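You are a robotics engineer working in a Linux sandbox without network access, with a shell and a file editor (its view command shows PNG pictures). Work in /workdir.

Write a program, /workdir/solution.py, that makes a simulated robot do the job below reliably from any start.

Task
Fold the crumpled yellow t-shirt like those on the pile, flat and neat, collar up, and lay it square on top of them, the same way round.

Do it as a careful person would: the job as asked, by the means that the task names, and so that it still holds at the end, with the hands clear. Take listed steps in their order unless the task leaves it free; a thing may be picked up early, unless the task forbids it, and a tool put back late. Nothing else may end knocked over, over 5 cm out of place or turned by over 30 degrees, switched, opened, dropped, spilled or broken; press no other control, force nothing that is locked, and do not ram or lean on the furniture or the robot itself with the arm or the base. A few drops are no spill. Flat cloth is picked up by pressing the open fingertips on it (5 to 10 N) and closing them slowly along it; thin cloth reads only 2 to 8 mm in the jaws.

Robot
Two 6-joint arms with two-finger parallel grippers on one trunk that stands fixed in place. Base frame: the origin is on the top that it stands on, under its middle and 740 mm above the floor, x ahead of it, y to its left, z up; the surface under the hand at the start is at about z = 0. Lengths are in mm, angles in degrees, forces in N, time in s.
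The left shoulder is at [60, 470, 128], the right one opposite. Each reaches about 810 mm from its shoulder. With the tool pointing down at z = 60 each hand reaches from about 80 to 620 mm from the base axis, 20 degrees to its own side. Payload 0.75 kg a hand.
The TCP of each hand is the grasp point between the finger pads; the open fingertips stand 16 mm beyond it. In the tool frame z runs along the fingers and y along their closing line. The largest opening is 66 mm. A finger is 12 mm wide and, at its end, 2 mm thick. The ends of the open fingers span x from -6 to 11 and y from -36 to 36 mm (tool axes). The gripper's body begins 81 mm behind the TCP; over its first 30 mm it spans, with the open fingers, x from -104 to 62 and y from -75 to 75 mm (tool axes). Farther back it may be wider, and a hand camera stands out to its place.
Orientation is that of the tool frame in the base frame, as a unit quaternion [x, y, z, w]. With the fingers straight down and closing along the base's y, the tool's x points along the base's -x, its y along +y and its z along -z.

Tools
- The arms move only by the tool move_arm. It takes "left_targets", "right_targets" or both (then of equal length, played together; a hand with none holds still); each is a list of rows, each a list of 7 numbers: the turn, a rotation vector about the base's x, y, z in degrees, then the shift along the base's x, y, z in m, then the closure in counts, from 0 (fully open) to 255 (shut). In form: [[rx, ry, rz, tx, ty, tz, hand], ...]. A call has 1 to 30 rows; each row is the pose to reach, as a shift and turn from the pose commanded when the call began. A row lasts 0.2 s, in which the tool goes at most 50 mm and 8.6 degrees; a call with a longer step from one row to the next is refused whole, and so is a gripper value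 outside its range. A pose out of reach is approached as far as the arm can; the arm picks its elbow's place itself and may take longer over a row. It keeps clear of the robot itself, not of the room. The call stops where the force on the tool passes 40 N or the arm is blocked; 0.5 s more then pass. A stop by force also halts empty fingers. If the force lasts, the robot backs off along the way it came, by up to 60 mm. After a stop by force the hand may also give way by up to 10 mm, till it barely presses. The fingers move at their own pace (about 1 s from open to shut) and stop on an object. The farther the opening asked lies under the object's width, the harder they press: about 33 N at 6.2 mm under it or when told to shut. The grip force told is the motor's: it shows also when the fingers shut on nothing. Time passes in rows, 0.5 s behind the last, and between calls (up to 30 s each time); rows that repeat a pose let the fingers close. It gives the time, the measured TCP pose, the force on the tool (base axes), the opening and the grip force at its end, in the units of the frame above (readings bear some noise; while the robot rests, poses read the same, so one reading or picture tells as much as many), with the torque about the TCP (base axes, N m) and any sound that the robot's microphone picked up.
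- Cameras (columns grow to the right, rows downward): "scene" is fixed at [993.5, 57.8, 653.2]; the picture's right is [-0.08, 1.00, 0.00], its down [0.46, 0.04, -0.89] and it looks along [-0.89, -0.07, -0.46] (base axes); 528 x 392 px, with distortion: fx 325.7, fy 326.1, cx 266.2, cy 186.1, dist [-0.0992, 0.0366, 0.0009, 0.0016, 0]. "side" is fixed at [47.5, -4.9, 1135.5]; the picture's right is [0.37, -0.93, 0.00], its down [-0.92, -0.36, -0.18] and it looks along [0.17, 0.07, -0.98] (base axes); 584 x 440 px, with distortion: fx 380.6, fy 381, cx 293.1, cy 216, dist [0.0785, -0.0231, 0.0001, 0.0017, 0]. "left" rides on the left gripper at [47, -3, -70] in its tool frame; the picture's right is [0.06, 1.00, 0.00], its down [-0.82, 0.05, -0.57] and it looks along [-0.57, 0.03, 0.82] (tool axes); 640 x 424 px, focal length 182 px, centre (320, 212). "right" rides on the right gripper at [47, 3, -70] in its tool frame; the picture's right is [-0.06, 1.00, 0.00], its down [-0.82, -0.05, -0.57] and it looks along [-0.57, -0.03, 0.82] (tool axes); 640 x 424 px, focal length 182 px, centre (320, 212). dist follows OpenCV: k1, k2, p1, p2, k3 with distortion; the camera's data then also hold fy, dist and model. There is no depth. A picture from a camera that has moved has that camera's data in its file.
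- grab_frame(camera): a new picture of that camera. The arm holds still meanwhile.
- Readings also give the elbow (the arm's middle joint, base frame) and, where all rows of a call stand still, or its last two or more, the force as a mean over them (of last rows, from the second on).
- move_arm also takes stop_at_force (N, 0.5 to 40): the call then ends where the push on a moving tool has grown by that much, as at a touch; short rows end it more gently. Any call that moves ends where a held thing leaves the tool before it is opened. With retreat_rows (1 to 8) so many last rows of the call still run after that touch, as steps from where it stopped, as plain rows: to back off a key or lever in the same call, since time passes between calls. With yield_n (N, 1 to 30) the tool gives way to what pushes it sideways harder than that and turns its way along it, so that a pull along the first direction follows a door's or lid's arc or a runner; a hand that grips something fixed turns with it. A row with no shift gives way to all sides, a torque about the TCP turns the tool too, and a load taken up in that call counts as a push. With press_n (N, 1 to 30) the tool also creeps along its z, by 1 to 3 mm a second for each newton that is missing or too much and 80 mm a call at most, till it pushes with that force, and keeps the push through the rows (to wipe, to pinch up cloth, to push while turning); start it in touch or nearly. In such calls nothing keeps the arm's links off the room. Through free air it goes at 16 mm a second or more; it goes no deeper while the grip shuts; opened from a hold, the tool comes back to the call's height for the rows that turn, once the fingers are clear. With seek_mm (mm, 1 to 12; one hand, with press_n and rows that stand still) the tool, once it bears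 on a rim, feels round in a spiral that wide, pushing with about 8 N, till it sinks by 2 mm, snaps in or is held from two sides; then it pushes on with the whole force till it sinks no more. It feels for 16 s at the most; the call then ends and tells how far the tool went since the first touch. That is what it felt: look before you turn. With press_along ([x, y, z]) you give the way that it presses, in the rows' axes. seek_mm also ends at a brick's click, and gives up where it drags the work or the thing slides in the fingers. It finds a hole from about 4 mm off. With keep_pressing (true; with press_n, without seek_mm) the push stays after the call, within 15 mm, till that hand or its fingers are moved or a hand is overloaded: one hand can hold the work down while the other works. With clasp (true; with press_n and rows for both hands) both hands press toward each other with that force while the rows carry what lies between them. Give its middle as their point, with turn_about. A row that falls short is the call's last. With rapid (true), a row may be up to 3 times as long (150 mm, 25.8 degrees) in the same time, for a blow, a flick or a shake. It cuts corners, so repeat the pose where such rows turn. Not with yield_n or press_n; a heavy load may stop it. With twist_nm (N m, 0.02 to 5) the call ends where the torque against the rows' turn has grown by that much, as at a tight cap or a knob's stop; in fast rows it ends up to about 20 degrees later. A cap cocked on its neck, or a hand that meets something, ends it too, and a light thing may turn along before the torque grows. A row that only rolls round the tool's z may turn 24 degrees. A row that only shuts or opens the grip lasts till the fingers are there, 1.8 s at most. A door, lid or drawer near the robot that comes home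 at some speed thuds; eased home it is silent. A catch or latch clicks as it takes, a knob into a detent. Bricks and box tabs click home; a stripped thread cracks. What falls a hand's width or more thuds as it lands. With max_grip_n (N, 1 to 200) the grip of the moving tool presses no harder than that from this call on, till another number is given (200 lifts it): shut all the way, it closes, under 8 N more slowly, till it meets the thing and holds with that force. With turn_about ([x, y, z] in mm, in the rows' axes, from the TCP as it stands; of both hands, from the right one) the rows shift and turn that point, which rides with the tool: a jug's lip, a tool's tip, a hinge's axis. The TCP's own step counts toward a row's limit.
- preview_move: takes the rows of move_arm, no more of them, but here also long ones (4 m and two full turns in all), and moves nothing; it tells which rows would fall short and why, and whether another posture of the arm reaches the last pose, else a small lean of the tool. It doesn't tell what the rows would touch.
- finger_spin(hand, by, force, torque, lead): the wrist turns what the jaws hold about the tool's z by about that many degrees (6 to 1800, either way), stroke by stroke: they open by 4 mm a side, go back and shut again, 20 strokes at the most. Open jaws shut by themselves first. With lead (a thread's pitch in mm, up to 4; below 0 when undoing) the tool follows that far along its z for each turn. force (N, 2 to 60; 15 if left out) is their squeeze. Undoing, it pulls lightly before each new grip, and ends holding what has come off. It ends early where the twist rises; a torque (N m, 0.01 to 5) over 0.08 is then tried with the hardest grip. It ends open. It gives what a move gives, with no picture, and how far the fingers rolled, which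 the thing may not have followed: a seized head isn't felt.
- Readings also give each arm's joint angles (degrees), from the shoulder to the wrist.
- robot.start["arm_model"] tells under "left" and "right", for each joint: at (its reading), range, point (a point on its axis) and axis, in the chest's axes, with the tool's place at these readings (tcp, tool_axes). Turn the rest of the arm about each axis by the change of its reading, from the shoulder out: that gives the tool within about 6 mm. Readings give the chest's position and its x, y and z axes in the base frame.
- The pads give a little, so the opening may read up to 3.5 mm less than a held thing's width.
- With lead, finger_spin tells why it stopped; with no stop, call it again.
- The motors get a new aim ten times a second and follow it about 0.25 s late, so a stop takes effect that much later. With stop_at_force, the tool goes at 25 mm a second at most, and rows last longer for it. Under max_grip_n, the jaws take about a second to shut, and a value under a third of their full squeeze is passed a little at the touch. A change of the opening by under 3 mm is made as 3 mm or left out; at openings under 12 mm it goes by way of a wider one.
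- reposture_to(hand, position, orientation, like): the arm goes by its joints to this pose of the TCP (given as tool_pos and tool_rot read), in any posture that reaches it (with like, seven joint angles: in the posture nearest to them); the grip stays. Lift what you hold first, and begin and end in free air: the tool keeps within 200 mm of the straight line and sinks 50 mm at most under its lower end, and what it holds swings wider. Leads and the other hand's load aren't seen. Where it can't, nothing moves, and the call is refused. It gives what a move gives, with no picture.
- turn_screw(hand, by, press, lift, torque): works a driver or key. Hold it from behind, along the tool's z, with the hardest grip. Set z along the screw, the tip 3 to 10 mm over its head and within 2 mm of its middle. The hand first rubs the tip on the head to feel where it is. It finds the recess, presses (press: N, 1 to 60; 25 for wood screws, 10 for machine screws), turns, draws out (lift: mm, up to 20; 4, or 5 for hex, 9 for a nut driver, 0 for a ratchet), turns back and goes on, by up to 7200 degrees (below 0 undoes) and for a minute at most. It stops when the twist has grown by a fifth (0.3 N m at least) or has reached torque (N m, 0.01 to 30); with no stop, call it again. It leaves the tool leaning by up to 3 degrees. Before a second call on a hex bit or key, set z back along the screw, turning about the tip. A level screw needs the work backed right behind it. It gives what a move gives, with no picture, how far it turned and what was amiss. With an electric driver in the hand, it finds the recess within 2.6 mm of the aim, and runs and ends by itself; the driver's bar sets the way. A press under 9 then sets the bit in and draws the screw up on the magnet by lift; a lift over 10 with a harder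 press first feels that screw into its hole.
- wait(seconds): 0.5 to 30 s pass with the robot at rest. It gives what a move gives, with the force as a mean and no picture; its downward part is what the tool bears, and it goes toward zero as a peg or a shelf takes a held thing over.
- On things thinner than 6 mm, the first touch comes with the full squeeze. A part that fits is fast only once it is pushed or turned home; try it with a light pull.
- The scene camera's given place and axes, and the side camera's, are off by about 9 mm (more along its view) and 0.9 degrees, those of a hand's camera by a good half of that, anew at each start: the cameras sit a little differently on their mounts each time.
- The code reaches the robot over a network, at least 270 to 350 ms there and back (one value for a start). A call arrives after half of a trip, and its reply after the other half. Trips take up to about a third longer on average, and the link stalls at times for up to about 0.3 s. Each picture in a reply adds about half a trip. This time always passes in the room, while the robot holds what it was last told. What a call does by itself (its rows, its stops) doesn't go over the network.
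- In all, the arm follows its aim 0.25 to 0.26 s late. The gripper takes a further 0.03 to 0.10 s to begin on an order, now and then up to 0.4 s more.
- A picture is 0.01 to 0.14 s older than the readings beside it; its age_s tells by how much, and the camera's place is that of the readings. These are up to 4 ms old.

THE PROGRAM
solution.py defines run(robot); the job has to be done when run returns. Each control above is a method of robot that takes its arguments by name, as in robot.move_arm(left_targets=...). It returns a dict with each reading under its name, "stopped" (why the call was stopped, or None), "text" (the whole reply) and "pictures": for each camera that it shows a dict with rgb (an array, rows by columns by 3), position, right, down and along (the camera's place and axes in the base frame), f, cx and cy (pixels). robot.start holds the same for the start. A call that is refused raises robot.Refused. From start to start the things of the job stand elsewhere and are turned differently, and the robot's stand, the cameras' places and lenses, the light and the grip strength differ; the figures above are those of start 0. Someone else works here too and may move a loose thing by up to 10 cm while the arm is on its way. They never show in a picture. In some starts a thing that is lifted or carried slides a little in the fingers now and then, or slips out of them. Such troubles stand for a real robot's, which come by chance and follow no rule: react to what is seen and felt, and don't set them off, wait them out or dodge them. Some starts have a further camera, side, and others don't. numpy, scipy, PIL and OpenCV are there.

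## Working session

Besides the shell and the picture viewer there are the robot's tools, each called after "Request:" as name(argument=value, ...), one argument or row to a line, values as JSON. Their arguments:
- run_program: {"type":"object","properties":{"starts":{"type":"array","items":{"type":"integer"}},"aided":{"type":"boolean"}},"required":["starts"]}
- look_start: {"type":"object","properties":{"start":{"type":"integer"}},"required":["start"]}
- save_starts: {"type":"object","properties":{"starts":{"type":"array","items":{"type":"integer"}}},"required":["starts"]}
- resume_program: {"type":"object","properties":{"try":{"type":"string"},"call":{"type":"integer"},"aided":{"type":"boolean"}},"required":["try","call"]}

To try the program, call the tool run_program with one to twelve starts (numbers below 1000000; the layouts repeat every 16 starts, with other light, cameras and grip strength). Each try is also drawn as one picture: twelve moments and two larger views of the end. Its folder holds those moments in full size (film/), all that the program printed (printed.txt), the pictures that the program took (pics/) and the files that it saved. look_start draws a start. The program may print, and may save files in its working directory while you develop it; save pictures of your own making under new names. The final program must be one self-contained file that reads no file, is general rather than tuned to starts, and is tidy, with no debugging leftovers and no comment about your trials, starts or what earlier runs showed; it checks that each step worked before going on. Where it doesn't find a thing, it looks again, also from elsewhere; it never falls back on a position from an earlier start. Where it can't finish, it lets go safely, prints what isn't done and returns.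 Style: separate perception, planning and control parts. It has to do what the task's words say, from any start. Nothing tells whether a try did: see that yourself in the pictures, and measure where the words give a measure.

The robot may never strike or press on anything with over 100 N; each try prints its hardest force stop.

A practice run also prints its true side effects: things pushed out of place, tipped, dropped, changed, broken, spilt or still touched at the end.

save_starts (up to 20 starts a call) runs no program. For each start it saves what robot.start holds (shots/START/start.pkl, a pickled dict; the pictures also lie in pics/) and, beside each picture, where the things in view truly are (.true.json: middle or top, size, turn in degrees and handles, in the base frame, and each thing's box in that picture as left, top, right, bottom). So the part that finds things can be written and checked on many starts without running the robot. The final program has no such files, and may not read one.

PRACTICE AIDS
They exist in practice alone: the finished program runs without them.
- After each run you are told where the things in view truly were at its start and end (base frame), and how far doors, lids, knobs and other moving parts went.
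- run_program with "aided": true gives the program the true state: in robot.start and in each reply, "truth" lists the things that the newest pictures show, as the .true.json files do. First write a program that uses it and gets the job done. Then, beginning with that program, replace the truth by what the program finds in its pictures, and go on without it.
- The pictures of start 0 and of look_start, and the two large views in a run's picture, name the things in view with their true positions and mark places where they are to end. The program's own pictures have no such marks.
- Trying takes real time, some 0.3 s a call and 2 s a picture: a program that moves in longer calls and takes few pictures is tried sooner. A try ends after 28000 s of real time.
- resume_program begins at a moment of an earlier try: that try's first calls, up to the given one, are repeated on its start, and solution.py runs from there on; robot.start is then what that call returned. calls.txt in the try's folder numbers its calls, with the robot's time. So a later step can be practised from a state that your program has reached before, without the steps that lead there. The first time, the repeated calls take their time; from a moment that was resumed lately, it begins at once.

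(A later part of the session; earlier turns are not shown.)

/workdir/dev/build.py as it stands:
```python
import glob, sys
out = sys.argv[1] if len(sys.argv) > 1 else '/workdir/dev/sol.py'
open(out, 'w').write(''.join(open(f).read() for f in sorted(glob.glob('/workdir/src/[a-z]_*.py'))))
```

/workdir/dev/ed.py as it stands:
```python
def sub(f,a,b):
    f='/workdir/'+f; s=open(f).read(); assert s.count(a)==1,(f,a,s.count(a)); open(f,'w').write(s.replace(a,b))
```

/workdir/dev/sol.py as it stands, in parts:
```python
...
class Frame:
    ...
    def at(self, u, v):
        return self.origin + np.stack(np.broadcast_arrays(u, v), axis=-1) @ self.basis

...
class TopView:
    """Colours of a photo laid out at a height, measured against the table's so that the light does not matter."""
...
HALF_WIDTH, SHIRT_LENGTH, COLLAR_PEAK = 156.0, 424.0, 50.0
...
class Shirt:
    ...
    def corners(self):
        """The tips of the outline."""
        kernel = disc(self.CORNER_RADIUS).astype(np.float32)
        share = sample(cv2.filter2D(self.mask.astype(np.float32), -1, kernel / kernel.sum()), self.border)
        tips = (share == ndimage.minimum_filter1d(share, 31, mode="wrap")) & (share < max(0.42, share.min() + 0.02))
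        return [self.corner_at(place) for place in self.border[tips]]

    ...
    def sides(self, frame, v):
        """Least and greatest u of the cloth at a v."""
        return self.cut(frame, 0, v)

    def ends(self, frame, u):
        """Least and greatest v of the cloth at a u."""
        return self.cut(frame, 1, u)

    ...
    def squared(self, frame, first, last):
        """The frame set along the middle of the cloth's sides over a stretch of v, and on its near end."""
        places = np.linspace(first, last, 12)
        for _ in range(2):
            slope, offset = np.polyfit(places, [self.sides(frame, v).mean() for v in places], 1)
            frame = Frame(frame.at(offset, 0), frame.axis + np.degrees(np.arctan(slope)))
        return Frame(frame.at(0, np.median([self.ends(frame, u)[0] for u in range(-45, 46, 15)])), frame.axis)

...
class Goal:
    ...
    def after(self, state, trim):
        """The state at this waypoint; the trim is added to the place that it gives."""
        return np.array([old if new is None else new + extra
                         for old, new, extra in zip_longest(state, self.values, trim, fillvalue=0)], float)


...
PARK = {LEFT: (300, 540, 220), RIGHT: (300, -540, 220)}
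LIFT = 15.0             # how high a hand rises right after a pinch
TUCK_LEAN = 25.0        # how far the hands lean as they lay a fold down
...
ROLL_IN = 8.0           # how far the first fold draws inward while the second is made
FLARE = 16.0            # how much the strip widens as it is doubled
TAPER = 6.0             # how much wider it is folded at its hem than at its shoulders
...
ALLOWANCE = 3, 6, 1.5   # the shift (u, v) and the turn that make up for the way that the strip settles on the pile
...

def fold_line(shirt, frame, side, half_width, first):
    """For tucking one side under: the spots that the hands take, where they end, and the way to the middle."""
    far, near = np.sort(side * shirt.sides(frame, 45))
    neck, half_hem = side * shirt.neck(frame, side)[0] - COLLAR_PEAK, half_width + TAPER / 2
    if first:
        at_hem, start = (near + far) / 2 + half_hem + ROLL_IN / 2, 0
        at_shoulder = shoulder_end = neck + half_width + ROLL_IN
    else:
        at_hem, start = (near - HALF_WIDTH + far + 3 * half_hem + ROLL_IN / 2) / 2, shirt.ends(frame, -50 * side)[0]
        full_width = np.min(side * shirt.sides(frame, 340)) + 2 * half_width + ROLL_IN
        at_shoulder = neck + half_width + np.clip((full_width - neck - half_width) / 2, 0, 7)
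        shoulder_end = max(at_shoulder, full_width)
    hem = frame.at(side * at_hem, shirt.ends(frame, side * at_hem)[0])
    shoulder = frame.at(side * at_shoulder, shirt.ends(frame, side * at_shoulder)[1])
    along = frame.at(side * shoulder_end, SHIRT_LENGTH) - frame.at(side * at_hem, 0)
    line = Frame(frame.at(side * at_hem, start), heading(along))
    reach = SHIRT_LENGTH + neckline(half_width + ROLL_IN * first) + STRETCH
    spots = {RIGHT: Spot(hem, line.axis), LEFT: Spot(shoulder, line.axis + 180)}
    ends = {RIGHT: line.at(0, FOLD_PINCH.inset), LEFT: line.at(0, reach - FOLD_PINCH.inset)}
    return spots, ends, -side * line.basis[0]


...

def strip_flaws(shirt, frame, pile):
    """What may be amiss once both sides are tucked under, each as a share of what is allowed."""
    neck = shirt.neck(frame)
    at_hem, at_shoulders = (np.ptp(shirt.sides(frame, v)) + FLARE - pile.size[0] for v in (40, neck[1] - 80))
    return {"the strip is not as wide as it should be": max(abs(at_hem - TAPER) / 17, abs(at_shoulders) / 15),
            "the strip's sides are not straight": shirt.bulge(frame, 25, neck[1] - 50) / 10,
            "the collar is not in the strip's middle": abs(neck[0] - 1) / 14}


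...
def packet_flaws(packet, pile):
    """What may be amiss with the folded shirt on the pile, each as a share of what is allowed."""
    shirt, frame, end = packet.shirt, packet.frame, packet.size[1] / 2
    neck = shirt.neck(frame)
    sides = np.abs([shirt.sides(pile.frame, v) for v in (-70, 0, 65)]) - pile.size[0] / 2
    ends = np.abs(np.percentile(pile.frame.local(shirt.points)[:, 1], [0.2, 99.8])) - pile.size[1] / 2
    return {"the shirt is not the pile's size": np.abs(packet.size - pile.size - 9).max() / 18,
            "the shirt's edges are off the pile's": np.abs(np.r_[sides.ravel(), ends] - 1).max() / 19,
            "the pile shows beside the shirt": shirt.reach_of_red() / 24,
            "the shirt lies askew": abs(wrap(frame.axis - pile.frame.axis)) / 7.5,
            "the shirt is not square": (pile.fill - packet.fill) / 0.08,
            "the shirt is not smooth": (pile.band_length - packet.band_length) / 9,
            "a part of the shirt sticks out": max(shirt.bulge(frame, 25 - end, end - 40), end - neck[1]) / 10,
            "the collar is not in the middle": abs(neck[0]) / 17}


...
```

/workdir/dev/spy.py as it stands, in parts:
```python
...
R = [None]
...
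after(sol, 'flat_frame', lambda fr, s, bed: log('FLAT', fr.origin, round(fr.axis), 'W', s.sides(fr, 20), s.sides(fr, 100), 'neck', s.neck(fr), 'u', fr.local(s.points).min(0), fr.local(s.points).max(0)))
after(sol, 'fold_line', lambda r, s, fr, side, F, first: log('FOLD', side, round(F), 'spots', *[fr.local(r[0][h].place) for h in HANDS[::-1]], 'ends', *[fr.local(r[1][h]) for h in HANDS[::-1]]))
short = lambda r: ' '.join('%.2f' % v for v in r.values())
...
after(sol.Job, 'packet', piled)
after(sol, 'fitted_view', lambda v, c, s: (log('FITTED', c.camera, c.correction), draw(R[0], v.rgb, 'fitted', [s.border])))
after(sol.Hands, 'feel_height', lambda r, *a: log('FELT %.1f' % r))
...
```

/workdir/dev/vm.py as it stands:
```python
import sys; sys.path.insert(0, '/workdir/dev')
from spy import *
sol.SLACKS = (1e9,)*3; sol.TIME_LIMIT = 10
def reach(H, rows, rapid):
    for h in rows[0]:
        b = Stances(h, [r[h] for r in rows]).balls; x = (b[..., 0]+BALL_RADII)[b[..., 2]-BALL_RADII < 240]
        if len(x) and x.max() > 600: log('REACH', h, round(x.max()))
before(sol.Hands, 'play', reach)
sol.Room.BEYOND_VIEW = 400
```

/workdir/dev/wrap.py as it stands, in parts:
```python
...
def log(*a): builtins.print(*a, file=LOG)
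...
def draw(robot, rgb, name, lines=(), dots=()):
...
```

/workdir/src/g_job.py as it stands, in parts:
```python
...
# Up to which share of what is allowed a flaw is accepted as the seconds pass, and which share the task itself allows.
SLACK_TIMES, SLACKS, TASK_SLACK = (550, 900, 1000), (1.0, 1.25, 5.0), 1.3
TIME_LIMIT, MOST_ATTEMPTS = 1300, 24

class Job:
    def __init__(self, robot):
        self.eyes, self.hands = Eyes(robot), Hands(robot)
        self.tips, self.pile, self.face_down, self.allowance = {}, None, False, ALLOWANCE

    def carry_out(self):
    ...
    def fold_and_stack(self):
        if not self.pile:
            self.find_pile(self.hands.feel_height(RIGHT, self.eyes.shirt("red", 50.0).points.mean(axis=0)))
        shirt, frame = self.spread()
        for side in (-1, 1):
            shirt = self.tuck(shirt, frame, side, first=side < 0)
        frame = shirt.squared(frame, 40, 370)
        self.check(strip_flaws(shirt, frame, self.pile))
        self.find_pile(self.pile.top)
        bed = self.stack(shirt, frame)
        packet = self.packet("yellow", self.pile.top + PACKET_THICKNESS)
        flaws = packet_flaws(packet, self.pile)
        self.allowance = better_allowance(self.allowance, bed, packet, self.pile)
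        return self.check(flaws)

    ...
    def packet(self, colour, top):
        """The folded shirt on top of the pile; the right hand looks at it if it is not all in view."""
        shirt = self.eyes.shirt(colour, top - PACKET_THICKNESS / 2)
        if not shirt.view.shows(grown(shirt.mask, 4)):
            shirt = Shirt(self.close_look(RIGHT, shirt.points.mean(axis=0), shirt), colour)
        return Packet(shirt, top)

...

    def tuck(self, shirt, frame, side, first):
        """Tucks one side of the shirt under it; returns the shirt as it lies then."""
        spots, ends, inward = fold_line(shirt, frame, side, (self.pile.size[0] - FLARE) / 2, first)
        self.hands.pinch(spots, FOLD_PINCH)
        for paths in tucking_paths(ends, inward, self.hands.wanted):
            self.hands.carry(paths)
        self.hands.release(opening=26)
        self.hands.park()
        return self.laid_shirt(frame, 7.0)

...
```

```bash
cd /workdir; python3 - <<'EOF'
import sys; sys.path.insert(0,'dev')
from ed import sub
sub('src/e_plan.py',"FLARE = 16.0 ","FLARE = 20.0 ")
sub('src/e_plan.py','''def fold_line(shirt, frame, side, half_width, first):
    """For tucking one side under: the spots that the hands take, where they end, and the way to the middle."""
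    far, near = np.sort(side * shirt.sides(frame, 45))
''','''def fold_line(shirt, frame, side, pile, trim):
    """For tucking one side under: the spots that the hands take, where they end, and the way to the middle.

    The trim moves the line's end at the shoulder outward."""
    first, half_width = side == FOLD_SIDES[0], (pile.size[0] - FLARE) / 2
    far, near = np.sort(side * shirt.sides(frame, 45))
''')
sub('src/e_plan.py',"""    shoulder = frame.at(side * at_shoulder, shirt.ends(frame, side * at_shoulder)[1])
    along = frame.at(side * shoulder_end, SHIRT_LENGTH)""","""    shoulder = frame.at(side * (at_shoulder + trim), shirt.ends(frame, side * (at_shoulder + trim))[1])
    along = frame.at(side * (shoulder_end + trim), SHIRT_LENGTH)""")
sub('src/e_plan.py','''def strip_flaws(''','''def better_trims(trims, shirt, frame, pile):
    """The trims of the two fold lines, changed by half of what a strip's shoulders are off."""
    neck = shirt.neck(frame)
    excess = (shirt.sides(frame, neck[1] - 80) - neck[0]) * FOLD_SIDES - (pile.size[0] - FLARE) / 2
    return np.clip(trims - np.clip(excess / 2, -5, 5), -10, 10)


def strip_flaws(''')
sub('src/e_plan.py',"""LIFT = 15.0 ""","""FOLD_SIDES = -1, 1      # the signs of u on the side that is tucked under first, and on the other
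LIFT = 15.0 """)
sub('src/e_plan.py',"(pile.fill - packet.fill) / 0.08","(pile.fill - packet.fill) / 0.075")
sub('src/g_job.py',"""        self.tips, self.pile, self.face_down, self.allowance = {}, None, False, ALLOWANCE
""","""        self.tips, self.pile, self.face_down = {}, None, False
        self.trims, self.allowance = (0, 0), ALLOWANCE
""")
sub('src/g_job.py',"""        for side in (-1, 1):
            shirt = self.tuck(shirt, frame, side, first=side < 0)
        frame = shirt.squared(frame, 40, 370)
""","""        for side, trim in zip(FOLD_SIDES, self.trims):
            shirt = self.tuck(shirt, frame, side, trim)
        frame = shirt.squared(frame, 40, 370)
        self.trims = better_trims(self.trims, shirt, frame, self.pile)
""")
sub('src/g_job.py',"def tuck(self, shirt, frame, side, first):","def tuck(self, shirt, frame, side, trim):")
sub('src/g_job.py',"fold_line(shirt, frame, side, (self.pile.size[0] - FLARE) / 2, first)","fold_line(shirt, frame, side, self.pile, trim)")
sub('src/g_job.py',"= (550, 900, 1000), (1.0, 1.25, 5.0), 1.3","= (800, 1250, 1400), (1.0, 1.25, 5.0), 1.3")
sub('src/g_job.py',"TIME_LIMIT, MOST_ATTEMPTS = 1300, 24","TIME_LIMIT, MOST_ATTEMPTS = 1700, 30")
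sub('dev/spy.py',"lambda r, s, fr, side, F, first: log('FOLD', side, round(F),","lambda r, s, fr, side, pile, F: log('FOLD', side, round(F),")
sub('dev/spy.py',"after(sol, 'fitted_view', lambda v, c, s: (log('FITTED', c.camera, c.correction), draw(R[0], v.rgb, 'fitted', [s.border])))","after(sol, 'fit_camera', lambda v, c, s: (log('FITTED', c.camera, c.correction), draw(R[0], TopView(c, s.view.height).rgb, 'fitted', [s.border])))\nafter(sol.Eyes, 'completed', lambda r, e, s: r is s or draw(R[0], r.view.rgb, 'completed', [r.border], [c.place for c in r.corners()]))\nafter(sol, 'better_trims', lambda r, *a: log('TRIMS', r))")
EOF
python3 dev/build.py; awk 'length>120' dev/sol.py; python3 dev/mock.py 300 dev/vm.py | grep -v MOCK | tail -10 & python3 dev/mock.py 581 dev/vm.py | grep -v MOCK | tail -10; wait; grep -h "TRIMS\|STRIP\|ERROR\|SETBACK" mock/m_start300/log.txt mock/m_start581/log.txt | cut -c1-200
```

```text
Not done: the shirt is not smooth
mock 300 sim 207 real 107
Setback: the print does not show on top of the pile
Not done: the shirt is not folded and stacked; the print does not show on top of the pile
mock 581 sim 250 real 142
TRIMS [-5.  5.]
STRIP [98. 52.] 6 [-88.  89.] [-90.  91.] [-90.  91.] [-89.  88.] [-85.  85.] neck [ 22. 421.] 0.89 0.28 1.50
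SETBACK in fit_camera : the two pictures of the yellow shirt do not agree
SETBACK in fit_camera : the two pictures of the yellow shirt do not agree
TRIMS [-4. -1.]
STRIP [101.  40.] 14 [-85.  88.] [-87.  87.] [-87.  84.] [-85.  85.] [-83.  89.] neck [  4. 420.] 0.79 0.36 0.21
SETBACK in packet : the print does not show on top of the pile
SETBACK in fold_and_stack : the print does not show on top of the pile
```

```bash
cd /workdir; cp dev/v24.py solution.py; cat solution.py
```

```text
import sys; sys.path.insert(0, '/workdir/dev')
from spy import *
sol.SLACKS = (1e9,)*3; sol.TIME_LIMIT = 130
limit(270)
after(sol.Job, 'stack', lambda *a: log('STACKED'))
```

Request:
run_program(
  starts=[581,511,536,584,586,573,221,300],
  aided=true,
)

```text
start 581: the program ran to its end; ended at 161 s after 80 calls; force stops 0; side effects: none; picture: runs/035_start581/film.png
truly, at the start (base frame, mm): yellow t-shirt middle [184.0, 84.0, 22.0], its own corners (two of the hem, then the upper outer ends) [[137.0, 54.0, 3.0], [187.0, 90.0, 2.0], [225.0, 27.0, 1.0], [125.0, 192.0, 2.0]], the middle of its top edge [225.0, 125.0, 2.0], 22% lying open; flat washing basket middle [485.0, -390.0, 38.0], turned 0.0 degrees; mug middle [565.0, 590.0, 48.0], turned 110.0 degrees; folded red t-shirt middle [135.0, -251.0, 52.0], turned -90.0 degrees; folded white t-shirt middle [143.0, -245.0, 31.0], turned -89.0 degrees; orange middle [575.0, -170.0, 35.0], turned -90.0 degrees; folded teal t-shirt middle [135.0, -253.0, 10.0], turned -91.0 degrees
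truly, at the end (base frame, mm): yellow t-shirt middle [396.0, 132.0, 6.0], its own corners (two of the hem, then the upper outer ends) [[453.0, 406.0, 14.0], [336.0, 212.0, 17.0], [487.0, -96.0, 25.0], [174.0, 207.0, 8.0]], the middle of its top edge [312.0, -17.0, 2.0], 69% lying open; flat washing basket middle [485.0, -390.0, 38.0], turned 0.0 degrees; mug middle [565.0, 590.0, 48.0], turned 110.0 degrees; folded red t-shirt middle [135.0, -251.0, 52.0], turned -90.0 degrees; folded white t-shirt middle [143.0, -245.0, 31.0], turned -89.0 degrees; folded teal t-shirt middle [135.0, -253.0, 10.0], turned -91.0 degrees
Setback: the shirt's hem does not show
Setback: the shirt's hem does not show
Not done: the shirt is not folded and stacked; the shirt's hem does not show

start 511: the program ran to its end; ended at 173 s after 83 calls; force stops 0; side effects: none; picture: runs/035_start511/film.png
truly, at the start (base frame, mm): yellow t-shirt middle [150.0, 142.0, 22.0], its own corners (two of the hem, then the upper outer ends) [[95.0, 130.0, 3.0], [155.0, 146.0, 2.0], [168.0, 74.0, 1.0], [131.0, 263.0, 2.0]], the middle of its top edge [202.0, 166.0, 2.0], 22% lying open; flat washing basket middle [485.0, -390.0, 38.0], turned 0.0 degrees; folded red t-shirt middle [135.0, -251.0, 52.0], turned -90.0 degrees; folded white t-shirt middle [143.0, -245.0, 31.0], turned -89.0 degrees; orange middle [575.0, -170.0, 35.0], turned -90.0 degrees; folded teal t-shirt middle [135.0, -253.0, 10.0], turned -91.0 degrees; mug middle [565.0, 590.0, 48.0], turned 110.0 degrees
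truly, at the end (base frame, mm): yellow t-shirt middle [349.0, 99.0, 4.0], its own corners (two of the hem, then the upper outer ends) [[526.0, 300.0, 11.0], [222.0, 346.0, 2.0], [215.0, 48.0, 1.0], [507.0, -63.0, 10.0]], the middle of its top edge [330.0, -93.0, 2.0], 89% lying open; flat washing basket middle [485.0, -390.0, 38.0], turned 0.0 degrees; mug middle [565.0, 590.0, 48.0], turned 110.0 degrees; folded red t-shirt middle [135.0, -251.0, 52.0], turned -90.0 degrees; folded white t-shirt middle [143.0, -245.0, 31.0], turned -89.0 degrees; folded teal t-shirt middle [135.0, -253.0, 10.0], turned -91.0 degrees
Setback: the shirt's hem does not show
Setback: the right hand cannot reach [489. 290.  10.]
Not done: the shirt is not folded and stacked; the right hand cannot reach [489. 290.  10.]

start 536: the program ran to its end; ended at 204 s after 99 calls; force stops 0; side effects: none; picture: runs/035_start536/film.png
truly, at the start (base frame, mm): yellow t-shirt middle [178.0, 84.0, 22.0], its own corners (two of the hem, then the upper outer ends) [[140.0, 44.0, 3.0], [180.0, 91.0, 2.0], [232.0, 39.0, 1.0], [95.0, 175.0, 2.0]], the middle of its top edge [208.0, 134.0, 2.0], 22% lying open; flat washing basket middle [485.0, -390.0, 38.0], turned 0.0 degrees; folded red t-shirt middle [135.0, -251.0, 52.0], turned -90.0 degrees; folded white t-shirt middle [143.0, -245.0, 31.0], turned -89.0 degrees; orange middle [575.0, -170.0, 35.0], turned -90.0 degrees; mug middle [565.0, 590.0, 48.0], turned 110.0 degrees; folded teal t-shirt middle [135.0, -253.0, 10.0], turned -91.0 degrees
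truly, at the end (base frame, mm): yellow t-shirt middle [119.0, -240.0, 75.0], its own corners (two of the hem, then the upper outer ends) [[218.0, -181.0, 68.0], [209.0, -261.0, 73.0], [176.0, -211.0, 82.0], [169.0, -282.0, 79.0]], the middle of its top edge [226.0, -227.0, 64.0], 28% lying open; flat washing basket middle [485.0, -390.0, 38.0], turned 0.0 degrees; mug middle [565.0, 590.0, 48.0], turned 110.0 degrees; folded red t-shirt middle [135.0, -251.0, 52.0], turned -90.0 degrees; folded white t-shirt middle [143.0, -245.0, 31.0], turned -89.0 degrees; folded teal t-shirt middle [135.0, -253.0, 10.0], turned -91.0 degrees
Setback: the two pictures of the yellow shirt do not agree
Not done: the shirt is not folded and stacked; the two pictures of the yellow shirt do not agree

start 584: the program ran to its end; ended at 137 s after 63 calls; force stops 0; side effects: none; picture: runs/035_start584/film.png
truly, at the start (base frame, mm): yellow t-shirt middle [178.0, 84.0, 22.0], its own corners (two of the hem, then the upper outer ends) [[140.0, 44.0, 3.0], [180.0, 91.0, 2.0], [232.0, 39.0, 1.0], [95.0, 175.0, 2.0]], the middle of its top edge [208.0, 134.0, 2.0], 22% lying open; flat washing basket middle [485.0, -390.0, 38.0], turned 0.0 degrees; folded red t-shirt middle [135.0, -251.0, 52.0], turned -90.0 degrees; folded white t-shirt middle [143.0, -245.0, 31.0], turned -89.0 degrees; orange middle [575.0, -170.0, 35.0], turned -90.0 degrees; folded teal t-shirt middle [135.0, -253.0, 10.0], turned -91.0 degrees
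truly, at the end (base frame, mm): yellow t-shirt middle [413.0, 72.0, 14.0], its own corners (two of the hem, then the upper outer ends) [[374.0, 256.0, 2.0], [381.0, 231.0, 2.0], [456.0, -46.0, 44.0], [313.0, 52.0, 1.0]], the middle of its top edge [402.0, -56.0, 5.0], 41% lying open; flat washing basket middle [485.0, -390.0, 38.0], turned 0.0 degrees; mug middle [565.0, 590.0, 48.0], turned 110.0 degrees; folded red t-shirt middle [135.0, -251.0, 52.0], turned -90.0 degrees; folded white t-shirt middle [143.0, -245.0, 31.0], turned -89.0 degrees; folded teal t-shirt middle [135.0, -253.0, 10.0], turned -91.0 degrees
Setback: the shirt's hem does not show
Not done: the shirt is not folded and stacked; the shirt's hem does not show

start 586: the program ran to its end; ended at 158 s after 80 calls; force stops 0; side effects: none; picture: runs/035_start586/film.png
truly, at the start (base frame, mm): yellow t-shirt middle [180.0, 98.0, 22.0], its own corners (two of the hem, then the upper outer ends) [[125.0, 89.0, 3.0], [185.0, 102.0, 2.0], [195.0, 29.0, 1.0], [169.0, 220.0, 2.0]], the middle of its top edge [234.0, 119.0, 2.0], 22% lying open; flat washing basket middle [485.0, -390.0, 38.0], turned 0.0 degrees; mug middle [565.0, 590.0, 48.0], turned 110.0 degrees; folded red t-shirt middle [135.0, -251.0, 52.0], turned -90.0 degrees; folded white t-shirt middle [143.0, -245.0, 31.0], turned -89.0 degrees; orange middle [575.0, -170.0, 35.0], turned -90.0 degrees; folded teal t-shirt middle [135.0, -253.0, 10.0], turned -91.0 degrees
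truly, at the end (base frame, mm): yellow t-shirt middle [112.0, -255.0, 76.0], its own corners (two of the hem, then the upper outer ends) [[215.0, -235.0, 70.0], [217.0, -295.0, 70.0], [149.0, -210.0, 76.0], [153.0, -296.0, 77.0]], the middle of its top edge [218.0, -279.0, 69.0], 25% lying open; flat washing basket middle [485.0, -390.0, 38.0], turned 0.0 degrees; mug middle [565.0, 590.0, 48.0], turned 110.0 degrees; folded red t-shirt middle [135.0, -251.0, 52.0], turned -90.0 degrees; folded white t-shirt middle [143.0, -245.0, 31.0], turned -89.0 degrees; folded teal t-shirt middle [135.0, -254.0, 10.0], turned -91.0 degrees
The shirt lies folded on the pile.

start 573: the program ran to its end; ended at 262 s after 115 calls; force stops 0; side effects: none; picture: runs/035_start573/film.png
truly, at the start (base frame, mm): yellow t-shirt middle [133.0, 158.0, 22.0], its own corners (two of the hem, then the upper outer ends) [[86.0, 128.0, 3.0], [136.0, 164.0, 2.0], [174.0, 101.0, 1.0], [74.0, 266.0, 2.0]], the middle of its top edge [174.0, 199.0, 2.0], 22% lying open; flat washing basket middle [485.0, -390.0, 38.0], turned 0.0 degrees; folded red t-shirt middle [135.0, -251.0, 52.0], turned -90.0 degrees; folded white t-shirt middle [143.0, -245.0, 31.0], turned -89.0 degrees; orange middle [575.0, -170.0, 35.0], turned -90.0 degrees; mug middle [565.0, 590.0, 48.0], turned 110.0 degrees; folded teal t-shirt middle [135.0, -253.0, 10.0], turned -91.0 degrees
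truly, at the end (base frame, mm): yellow t-shirt middle [130.0, -260.0, 79.0], its own corners (two of the hem, then the upper outer ends) [[212.0, -252.0, 78.0], [222.0, -263.0, 64.0], [176.0, -190.0, 72.0], [170.0, -313.0, 89.0]], the middle of its top edge [243.0, -271.0, 64.0], 24% lying open; flat washing basket middle [485.0, -390.0, 38.0], turned 0.0 degrees; mug middle [565.0, 590.0, 48.0], turned 110.0 degrees; folded red t-shirt middle [135.0, -251.0, 52.0], turned -90.0 degrees; folded white t-shirt middle [143.0, -245.0, 31.0], turned -89.0 degrees; folded teal t-shirt middle [135.0, -253.0, 10.0], turned -91.0 degrees
The shirt lies folded on the pile.

start 221: the program ran to its end; ended at 215 s after 101 calls; force stops 0; side effects: none; picture: runs/035_start221/film.png
truly, at the start (base frame, mm): yellow t-shirt middle [133.0, 158.0, 22.0], its own corners (two of the hem, then the upper outer ends) [[86.0, 128.0, 3.0], [136.0, 164.0, 2.0], [174.0, 101.0, 1.0], [74.0, 266.0, 2.0]], the middle of its top edge [174.0, 199.0, 2.0], 22% lying open; flat washing basket middle [485.0, -390.0, 38.0], turned 0.0 degrees; folded red t-shirt middle [135.0, -251.0, 52.0], turned -90.0 degrees; folded white t-shirt middle [143.0, -245.0, 31.0], turned -89.0 degrees; orange middle [575.0, -170.0, 35.0], turned -90.0 degrees; folded teal t-shirt middle [135.0, -253.0, 10.0], turned -91.0 degrees
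truly, at the end (base frame, mm): yellow t-shirt middle [119.0, -247.0, 76.0], its own corners (two of the hem, then the upper outer ends) [[214.0, -161.0, 64.0], [229.0, -312.0, 66.0], [164.0, -213.0, 84.0], [196.0, -253.0, 77.0]], the middle of its top edge [235.0, -255.0, 64.0], 29% lying open; flat washing basket middle [485.0, -390.0, 38.0], turned 0.0 degrees; mug middle [565.0, 590.0, 48.0], turned 110.0 degrees; folded red t-shirt middle [135.0, -251.0, 52.0], turned -90.0 degrees; folded white t-shirt middle [143.0, -245.0, 31.0], turned -89.0 degrees; folded teal t-shirt middle [135.0, -253.0, 10.0], turned -91.0 degrees
Not done: the shirt is not the pile's size

start 300: the program ran to its end; ended at 158 s after 78 calls; force stops 0; side effects: none; picture: runs/035_start300/film.png
truly, at the start (base frame, mm): yellow t-shirt middle [122.0, 145.0, 22.0], its own corners (two of the hem, then the upper outer ends) [[72.0, 121.0, 3.0], [126.0, 151.0, 2.0], [156.0, 83.0, 1.0], [76.0, 259.0, 2.0]], the middle of its top edge [167.0, 181.0, 2.0], 22% lying open; flat washing basket middle [485.0, -390.0, 38.0], turned 0.0 degrees; folded red t-shirt middle [135.0, -251.0, 52.0], turned -90.0 degrees; folded white t-shirt middle [143.0, -245.0, 31.0], turned -89.0 degrees; orange middle [575.0, -170.0, 35.0], turned -90.0 degrees; folded teal t-shirt middle [135.0, -253.0, 10.0], turned -91.0 degrees
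truly, at the end (base frame, mm): yellow t-shirt middle [128.0, -246.0, 77.0], its own corners (two of the hem, then the upper outer ends) [[218.0, -207.0, 68.0], [232.0, -271.0, 72.0], [172.0, -199.0, 81.0], [187.0, -275.0, 80.0]], the middle of its top edge [244.0, -245.0, 64.0], 27% lying open; flat washing basket middle [485.0, -390.0, 38.0], turned 0.0 degrees; mug middle [565.0, 590.0, 48.0], turned 110.0 degrees; folded red t-shirt middle [135.0, -251.0, 52.0], turned -90.0 degrees; folded white t-shirt middle [143.0, -245.0, 31.0], turned -89.0 degrees; folded teal t-shirt middle [135.0, -254.0, 10.0], turned -91.0 degrees
The shirt lies folded on the pile.
```

```bash
cd /workdir; rm -f view/*.png; python3 dev/build.py solution.py; ls runs/035_start581 runs/035_start511 runs/035_start536 | tr '\n' ' '; grep -h "SETBACK\|FITTED\|PILE\|FELT\|RESULT\|STRIP" runs/035_start536/log.txt | cut -c1-170; cat > dev/vmont.py <<'EOF'
import sys,glob,cv2,numpy as np
T=[]
for a in sys.argv[4:]:
    r,s,pat=a.split(':')
    for f in sorted(sum([glob.glob(f'/workdir/runs/{r}_start{s}/v*{p}*.png') for p in pat.split(',')],[])):
        im=cv2.imread(f); im=cv2.resize(im,(int(float(sys.argv[3])*650),int(float(sys.argv[3])*380)),interpolation=cv2.INTER_AREA); cv2.putText(im,s+':'+f.split('/')[-1][1:12],(3,14),0,.45,(255,255,255),1); T.append(im)
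c=int(sys.argv[2]); T+=[0*T[0]]*(-len(T)%c); cv2.imwrite(sys.argv[1],np.vstack([np.hstack(T[i:i+c]) for i in range(0,len(T),c)]))
EOF
python3 dev/vmont.py view/a.png 4 0.6 035:581:completed 035:511:completed
```

```text
runs/035_start511: calls.txt film film.png log.txt pics printed.txt solution.py v002_carry_out.png v005_fold_and_stack.png v024_packet.png v025_shirt_off_pile.png v030_shirt_in_hand.png v031_completed.png v031_fitted.png v036_shirt_in_hand.png v037_completed.png v037_fitted.png v043_shirt_in_hand.png v047_shirt_off_pile.png v053_shirt_in_hand.png v059_shirt_in_hand.png v060_completed.png v060_fitted.png v065_shirt_in_hand.png v066_completed.png v072_shirt_in_hand.png v073_completed.png v073_fitted.png v079_shirt_in_hand.png v080_completed.png v080_fitted.png  runs/035_start536: calls.txt film film.png log.txt pics printed.txt solution.py v002_carry_out.png v006_fold_and_stack.png v026_packet.png v029_fitted.png v030_shirt_off_pile.png v035_shirt_in_hand.png v040_shirt_in_hand.png v041_completed.png v047_shirt_in_hand.png v048_completed.png v056_laid_shirt.png v057_completed.png v057_fitted.png v064_laid_shirt.png v071_laid_shirt.png v073_packet.png v076_fitted.png v092_bed_to_change_to.png v096_packet.png  runs/035_start581: calls.txt film film.png log.txt pics printed.txt solution.py v002_carry_out.png v005_fold_and_stack.png v025_packet.png v026_shirt_off_pile.png v031_shirt_in_hand.png v032_completed.png v032_fitted.png v037_shirt_in_hand.png v038_completed.png v038_fitted.png v044_shirt_in_hand.png v045_completed.png v045_fitted.png v053_shirt_in_hand.png v054_completed.png v054_fitted.png v060_shirt_in_hand.png v061_completed.png v061_fitted.png v065_shirt_off_pile.png v070_shirt_in_hand.png v071_completed.png v071_fitted.png v076_shirt_in_hand.png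 v077_completed.png v077_fitted.png FELT 64.9
FITTED right [-1. -1. -6.  0.  0. 13.]
PILE red [ 127. -251.] 1.2 [184. 223.] 65 right
SETBACK in fit_camera : the two pictures of the yellow shirt do not agree
SETBACK in fit_camera : the two pictures of the yellow shirt do not agree
FITTED scene [-0.  0. -1.  2.  1.  2.]
STRIP [102.  26.] 13 [-85.  92.] [-89.  88.] [-89.  87.] [-86.  86.] [-86.  90.] neck [  6. 436.] 0.68 0.49 0.36
FITTED right [-1. -1. -6.  0.  0. 14.]
PILE red [ 126. -251.] 1.1 [184. 223.] 65 right
SETBACK in fit_camera : the two pictures of the yellow shirt do not agree
SETBACK in packet : the two pictures of the yellow shirt do not agree
SETBACK in fold_and_stack : the two pictures of the yellow shirt do not agree
```

View /workdir/view/a.png

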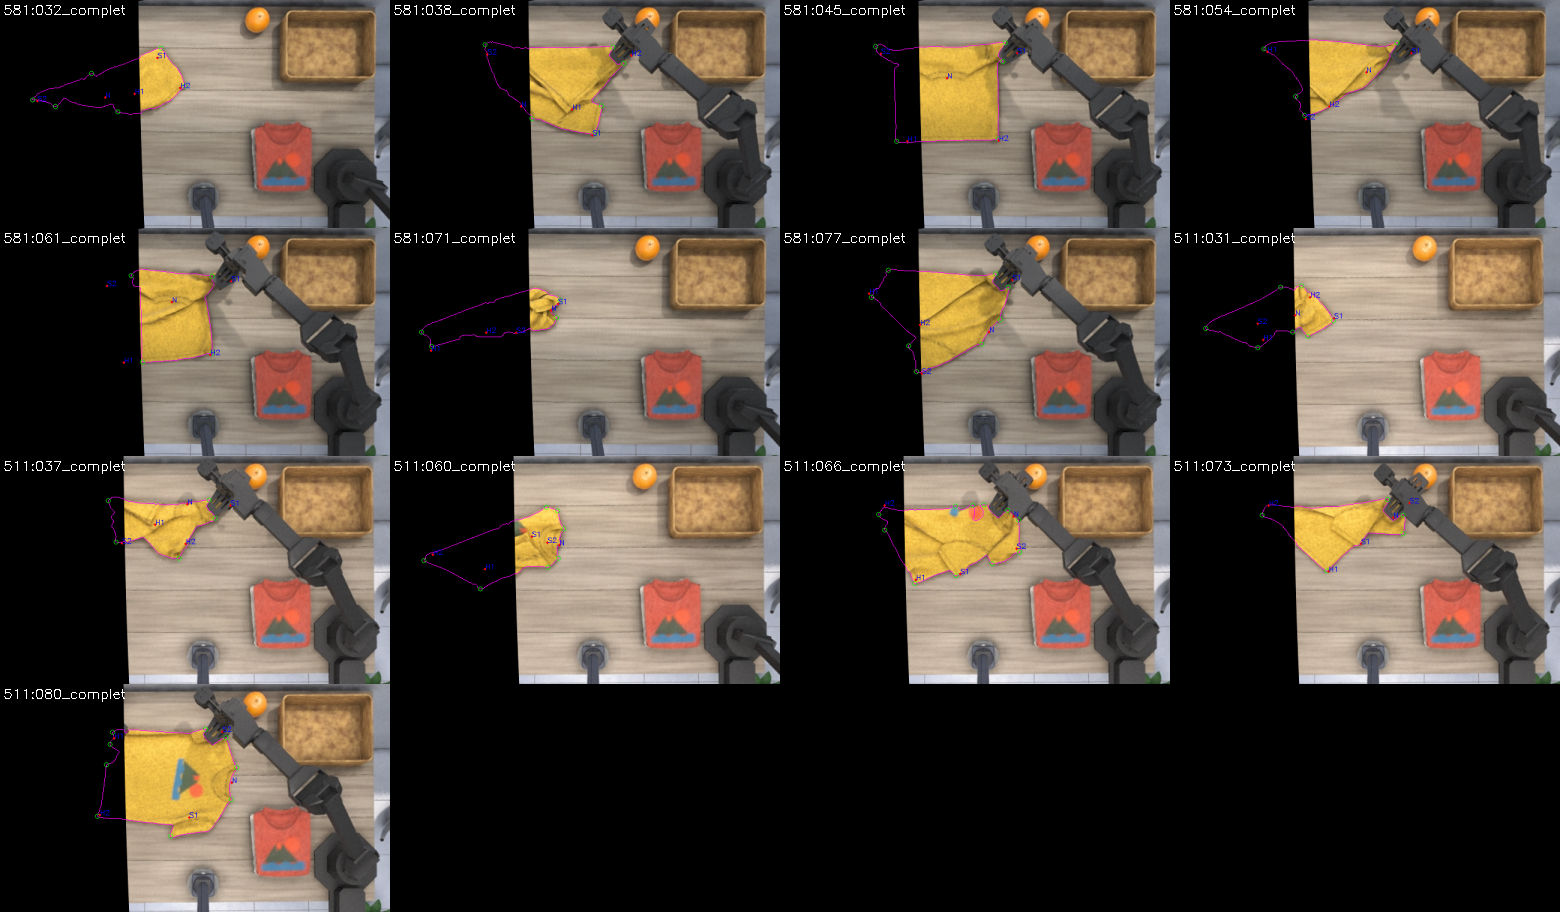

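```bash
cd /workdir; wc -l src/*.py solution.py; grep -n "def fit_camera" -A45 src/*.py; grep -n "def close_look" -A40 src/*.py; grep -n "def packet" -A50 src/*.py
```

```text
    64 src/a_head.py
   210 src/b_see.py
   275 src/c_shape.py
   124 src/d_arm.py
   281 src/e_plan.py
   192 src/f_ctl.py
   250 src/g_job.py
  1396 solution.py
  2792 total
src/c_shape.py:186:def fit_camera(photo, shirt):
src/c_shape.py-187-    """Turns a second camera, and raises it if it is a hand's, until the shirt's edges lie where they were seen."""
src/c_shape.py-188-    first, second = shirt.view, TopView(photo, shirt.view.height)
src/c_shape.py-189-    edge, fabric = first.fabric(shirt.colour), second.fabric(shirt.colour)
src/c_shape.py-190-    common = shrunk(first.seen, 8) & ~first.machinery() & shrunk(second.seen, 20) & ~grown(second.machinery(), 12)
src/c_shape.py-191-    edge = GRID[grown(edge, 2) & ~shrunk(edge, 2) & common]
src/c_shape.py-192-    if area(fabric) < 8000 or len(edge) < 100:
src/c_shape.py-193-        raise Setback(f"the {photo.camera} camera does not show the {shirt.colour} shirt")
src/c_shape.py-194-    outside = cv2.GaussianBlur(distances(fabric) - distances(~fabric), (0, 0), 1)
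src/c_shape.py-195-    points, lens = np.c_[edge, np.zeros(len(edge))], photo.position() - (0, 0, first.height)
src/c_shape.py-196-    stiffness = 1 if photo.camera in HANDS else 20
src/c_shape.py-197-
src/c_shape.py-198-    def misfit(guess):
src/c_shape.py-199-        rays = Rotation.from_rotvec(guess[:3], degrees=True).inv().apply(points - lens - (0, 0, guess[3]))
src/c_shape.py-200-        return np.r_[sample(outside, lens - rays * lens[2] / rays[:, 2:]), stiffness * guess]
src/c_shape.py-201-
src/c_shape.py-202-    fit = least_squares(misfit, np.zeros(4), x_scale=(1, 1, 1, 10))
src/c_shape.py-203-    fit = least_squares(misfit, fit.x, x_scale=(1, 1, 1, 10), loss="soft_l1", f_scale=2)
src/c_shape.py-204-    if np.median(np.abs(fit.fun)) > 4:
src/c_shape.py-205-        raise Setback(f"the two pictures of the {shirt.colour} shirt do not agree")
src/c_shape.py-206-    photo.correction = photo.correction + np.insert(fit.x, 3, (0, 0))
src/c_shape.py-207-
src/c_shape.py-208-
src/c_shape.py-209-def open_fingertips(rgb):
src/c_shape.py-210-    """Pixels of the left and the right fingertip in a hand's picture: the apexes of two dark wedges."""
src/c_shape.py-211-    shade = np.log(cv2.GaussianBlur(rgb.sum(axis=2, dtype=np.float32), (0, 0), 1) + 20)
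src/c_shape.py-212-    tips = []
src/c_shape.py-213-    for side in (-1, 1):
src/c_shape.py-214-        wedge = np.zeros((101, 101), np.uint8)
src/c_shape.py-215-        cv2.fillPoly(wedge, [np.array([(0, 0), (36, 13), (36, 50), (11, 50), (-1, 17)]) * (side, 1) + 50], 1)
src/c_shape.py-216-        rim = ndimage.distance_transform_edt(1 - wedge) - ndimage.distance_transform_edt(wedge)
src/c_shape.py-217-        rim *= np.exp(-(rim / 2.5) ** 2) * (np.hypot(*np.ogrid[-50:51, -50:51]) < 34)
src/c_shape.py-218-        rim /= np.where(rim > 0, rim[rim > 0].sum(), -rim[rim < 0].sum())
src/c_shape.py-219-        top, left = 140, rgb.shape[1] // 2 + 65 * side - 35
src/c_shape.py-220-        fit = cv2.filter2D(shade, -1, rim)[top:top + 70, left:left + 70]
src/c_shape.py-221-        tips.append(np.add(np.unravel_index(np.argmax(fit), fit.shape)[::-1], (left, top)))
src/c_shape.py-222-    return np.array(tips)
src/c_shape.py-223-
src/c_shape.py-224-
src/c_shape.py-225-def band_edge(rgb, tips, side):
src/c_shape.py-226-    """How far from midway between the open fingertips, towards one side of the picture, the print's blue band begins.
src/c_shape.py-227-
src/c_shape.py-228-    None if it does not show."""
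src/c_shape.py-229-    across, places = np.diff(tips, axis=0)[0] / OPEN, np.arange(-30, 32, 0.5)
src/c_shape.py-230-    found = []
src/c_shape.py-231-    for ahead in range(19):
src/g_job.py:54:    def close_look(self, hand, place, shirt):
src/g_job.py-55-        """The top view that a hand's camera gives of a place on a shirt."""
src/g_job.py-56-        self.hands.move({hand: lookout_path(hand, place)}, pace=1.5)
src/g_job.py-57-        closeup = self.eyes.photo(hand)
src/g_job.py-58-        self.hands.park([hand])
src/g_job.py-59-        fit_camera(closeup, shirt)
src/g_job.py-60-        return TopView(closeup, shirt.view.height)
src/g_job.py-61-
src/g_job.py-62-    def find_pile(self, top):
src/g_job.py-63-        self.pile = self.packet("red", top)
src/g_job.py-64-        self.hands.pinch_room = self.hands.room.with_pile(self.pile)
src/g_job.py-65-
src/g_job.py-66-    def packet(self, colour, top):
src/g_job.py-67-        """The folded shirt on top of the pile; the right hand looks at it if it is not all in view."""
src/g_job.py-68-        shirt = self.eyes.shirt(colour, top - PACKET_THICKNESS / 2)
src/g_job.py-69-        if not shirt.view.shows(grown(shirt.mask, 4)):
src/g_job.py-70-            shirt = Shirt(self.close_look(RIGHT, shirt.points.mean(axis=0), shirt), colour)
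src/g_job.py-71-        return Packet(shirt, top)
src/g_job.py-72-
src/g_job.py-73-    def laid_shirt(self, frame, height):
src/g_job.py-74-        """The shirt that lies along a frame; the left hand looks at its collar's end if that is out of view."""
src/g_job.py-75-        shirt, collar = self.eyes.shirt(height=height), frame.at(0, SHIRT_LENGTH - 20)
src/g_job.py-76-        shirt.view.seen &= shirt.mask | ~shirt.view.machinery()
src/g_job.py-77-        if not shirt.view.seen[grown(shirt.mask, 4) & (length(GRID - collar) < 110)].all():
src/g_job.py-78-            with suppress(Setback):
src/g_job.py-79-                shirt.view.fill_in(self.close_look(LEFT, collar, shirt))
src/g_job.py-80-                shirt = Shirt(shirt.view, shirt.colour)
src/g_job.py-81-        return self.eyes.completed(shirt)
src/g_job.py-82-
src/g_job.py-83-    def shirt_off_pile(self):
src/g_job.py-84-        """The shirt, taken down to the table if it lies on the pile."""
src/g_job.py-85-        for _ in range(3):
src/g_job.py-86-            shirt = self.eyes.shirt()
src/g_job.py-87-            spot = spot_to_unstack_by(shirt, self.pile)
src/g_job.py-88-            if not spot:
src/g_job.py-89-                return shirt
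src/g_job.py-90-            self.hands.pinch({RIGHT: spot}, PILE_PINCH, self.pile.top)
src/g_job.py-91-            self.hands.put_down()
src/g_job.py-92-        raise Setback("the shirt does not come off the pile")
src/g_job.py-93-
src/g_job.py-94-    def shirt_in_hand(self, hands):
src/e_plan.py:252:def packet_flaws(packet, pile):
src/e_plan.py-253-    """What may be amiss with the folded shirt on the pile, each as a share of what is allowed."""
src/e_plan.py-254-    shirt, frame, end = packet.shirt, packet.frame, packet.size[1] / 2
src/e_plan.py-255-    neck = shirt.neck(frame)
src/e_plan.py-256-    sides = np.abs([shirt.sides(pile.frame, v) for v in (-70, 0, 65)]) - pile.size[0] / 2
src/e_plan.py-257-    ends = np.abs(np.percentile(pile.frame.local(shirt.points)[:, 1], [0.2, 99.8])) - pile.size[1] / 2
src/e_plan.py-258-    return {"the shirt is not the pile's size": np.abs(packet.size - pile.size - 9).max() / 18,
src/e_plan.py-259-            "the shirt's edges are off the pile's": np.abs(np.r_[sides.ravel(), ends] - 1).max() / 19,
src/e_plan.py-260-            "the pile shows beside the shirt": shirt.reach_of_red() / 24,
src/e_plan.py-261-            "the shirt lies askew": abs(wrap(frame.axis - pile.frame.axis)) / 7.5,
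src/e_plan.py-262-            "the shirt is not square": (pile.fill - packet.fill) / 0.075,
src/e_plan.py-263-            "the shirt is not smooth": (pile.band_length - packet.band_length) / 9,
src/e_plan.py-264-            "a part of the shirt sticks out": max(shirt.bulge(frame, 25 - end, end - 40), end - neck[1]) / 10,
src/e_plan.py-265-            "the collar is not in the middle": abs(neck[0]) / 17}
src/e_plan.py-266-
src/e_plan.py-267-
src/e_plan.py-268-def fetching_paths(places):
src/e_plan.py-269-    """Whatever hangs from the hands is carried high to the middle of the table and laid down there in a line."""
src/e_plan.py-270-    middle = np.mean(list(places.values()), axis=0)[:2]
src/e_plan.py-271-    return {hand: [Goal((None, None, max(place[2], 460))), Goal((*place[:2] - middle + (200, 80), 420)),
src/e_plan.py-272-                   Goal((*place[:2] - middle + (470, 80), 25))] for hand, place in places.items()}
src/e_plan.py-273-
src/e_plan.py-274-
src/e_plan.py-275-def lowering_paths(places, room):
src/e_plan.py-276-    """What is held low over the bare table is lowered where it is; anything else is fetched to the middle."""
src/e_plan.py-277-    if all(place[2] < 200 and room.distance(np.array([[*place[:2], 0]]))[0] > 40 for place in places.values()):
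src/e_plan.py-278-        return {hand: [Goal((None, None, min(place[2], 25)))] for hand, place in places.items()}
src/e_plan.py-279-    return fetching_paths(places)
src/e_plan.py-280-
src/e_plan.py-281-
--
src/g_job.py:66:    def packet(self, colour, top):
src/g_job.py-67-        """The folded shirt on top of the pile; the right hand looks at it if it is not all in view."""
src/g_job.py-68-        shirt = self.eyes.shirt(colour, top - PACKET_THICKNESS / 2)
src/g_job.py-69-        if not shirt.view.shows(grown(shirt.mask, 4)):
src/g_job.py-70-            shirt = Shirt(self.close_look(RIGHT, shirt.points.mean(axis=0), shirt), colour)
src/g_job.py-71-        return Packet(shirt, top)
src/g_job.py-72-
src/g_job.py-73-    def laid_shirt(self, frame, height):
src/g_job.py-74-        """The shirt that lies along a frame; the left hand looks at its collar's end if that is out of view."""
src/g_job.py-75-        shirt, collar = self.eyes.shirt(height=height), frame.at(0, SHIRT_LENGTH - 20)
src/g_job.py-76-        shirt.view.seen &= shirt.mask | ~shirt.view.machinery()
src/g_job.py-77-        if not shirt.view.seen[grown(shirt.mask, 4) & (length(GRID - collar) < 110)].all():
src/g_job.py-78-            with suppress(Setback):
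src/g_job.py-79-                shirt.view.fill_in(self.close_look(LEFT, collar, shirt))
src/g_job.py-80-                shirt = Shirt(shirt.view, shirt.colour)
src/g_job.py-81-        return self.eyes.completed(shirt)
src/g_job.py-82-
src/g_job.py-83-    def shirt_off_pile(self):
src/g_job.py-84-        """The shirt, taken down to the table if it lies on the pile."""
src/g_job.py-85-        for _ in range(3):
src/g_job.py-86-            shirt = self.eyes.shirt()
src/g_job.py-87-            spot = spot_to_unstack_by(shirt, self.pile)
src/g_job.py-88-            if not spot:
src/g_job.py-89-                return shirt
src/g_job.py-90-            self.hands.pinch({RIGHT: spot}, PILE_PINCH, self.pile.top)
src/g_job.py-91-            self.hands.put_down()
src/g_job.py-92-        raise Setback("the shirt does not come off the pile")
src/g_job.py-93-
src/g_job.py-94-    def shirt_in_hand(self, hands):
src/g_job.py-95-        """The shirt as these hands have laid it out, still holding it."""
src/g_job.py-96-        shirt = self.eyes.completed(self.eyes.shirt())
src/g_job.py-97-        for hand in hands if shirt.view.shows(grown(shirt.mask, 4)) else ():
src/g_job.py-98-            if length(GRID[shirt.view.yellow] - self.hands.place(hand)[:2]).min() > 120:
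src/g_job.py-99-                raise Setback(f"the shirt is not in the {hand} hand")
src/g_job.py-100-        return shirt
src/g_job.py-101-
src/g_job.py-102-    def spread(self):
src/g_job.py-103-        """Brings the shirt flat and face up beside the pile; returns it with its frame."""
src/g_job.py-104-        drape, shirt = flat_drape(self.pile), self.shirt_off_pile()
src/g_job.py-105-        hem = None if self.face_down else shirt.hem()
src/g_job.py-106-        for tries_left in (2, 1, 0):
src/g_job.py-107-            self.drape_by_hem(hem or self.open_out(shirt), drape)
src/g_job.py-108-            shirt = self.laid_shirt(drape.frame, 4.0)
src/g_job.py-109-            self.face_down = not shirt.shows_print()
src/g_job.py-110-            try:
src/g_job.py-111-                if self.face_down:
src/g_job.py-112-                    raise Setback("the shirt lies face down")
src/g_job.py-113-                return shirt, flat_frame(shirt, drape.frame)
src/g_job.py-114-            except Setback:
src/g_job.py-115-                if not tries_left:
src/g_job.py-116-                    raise
```

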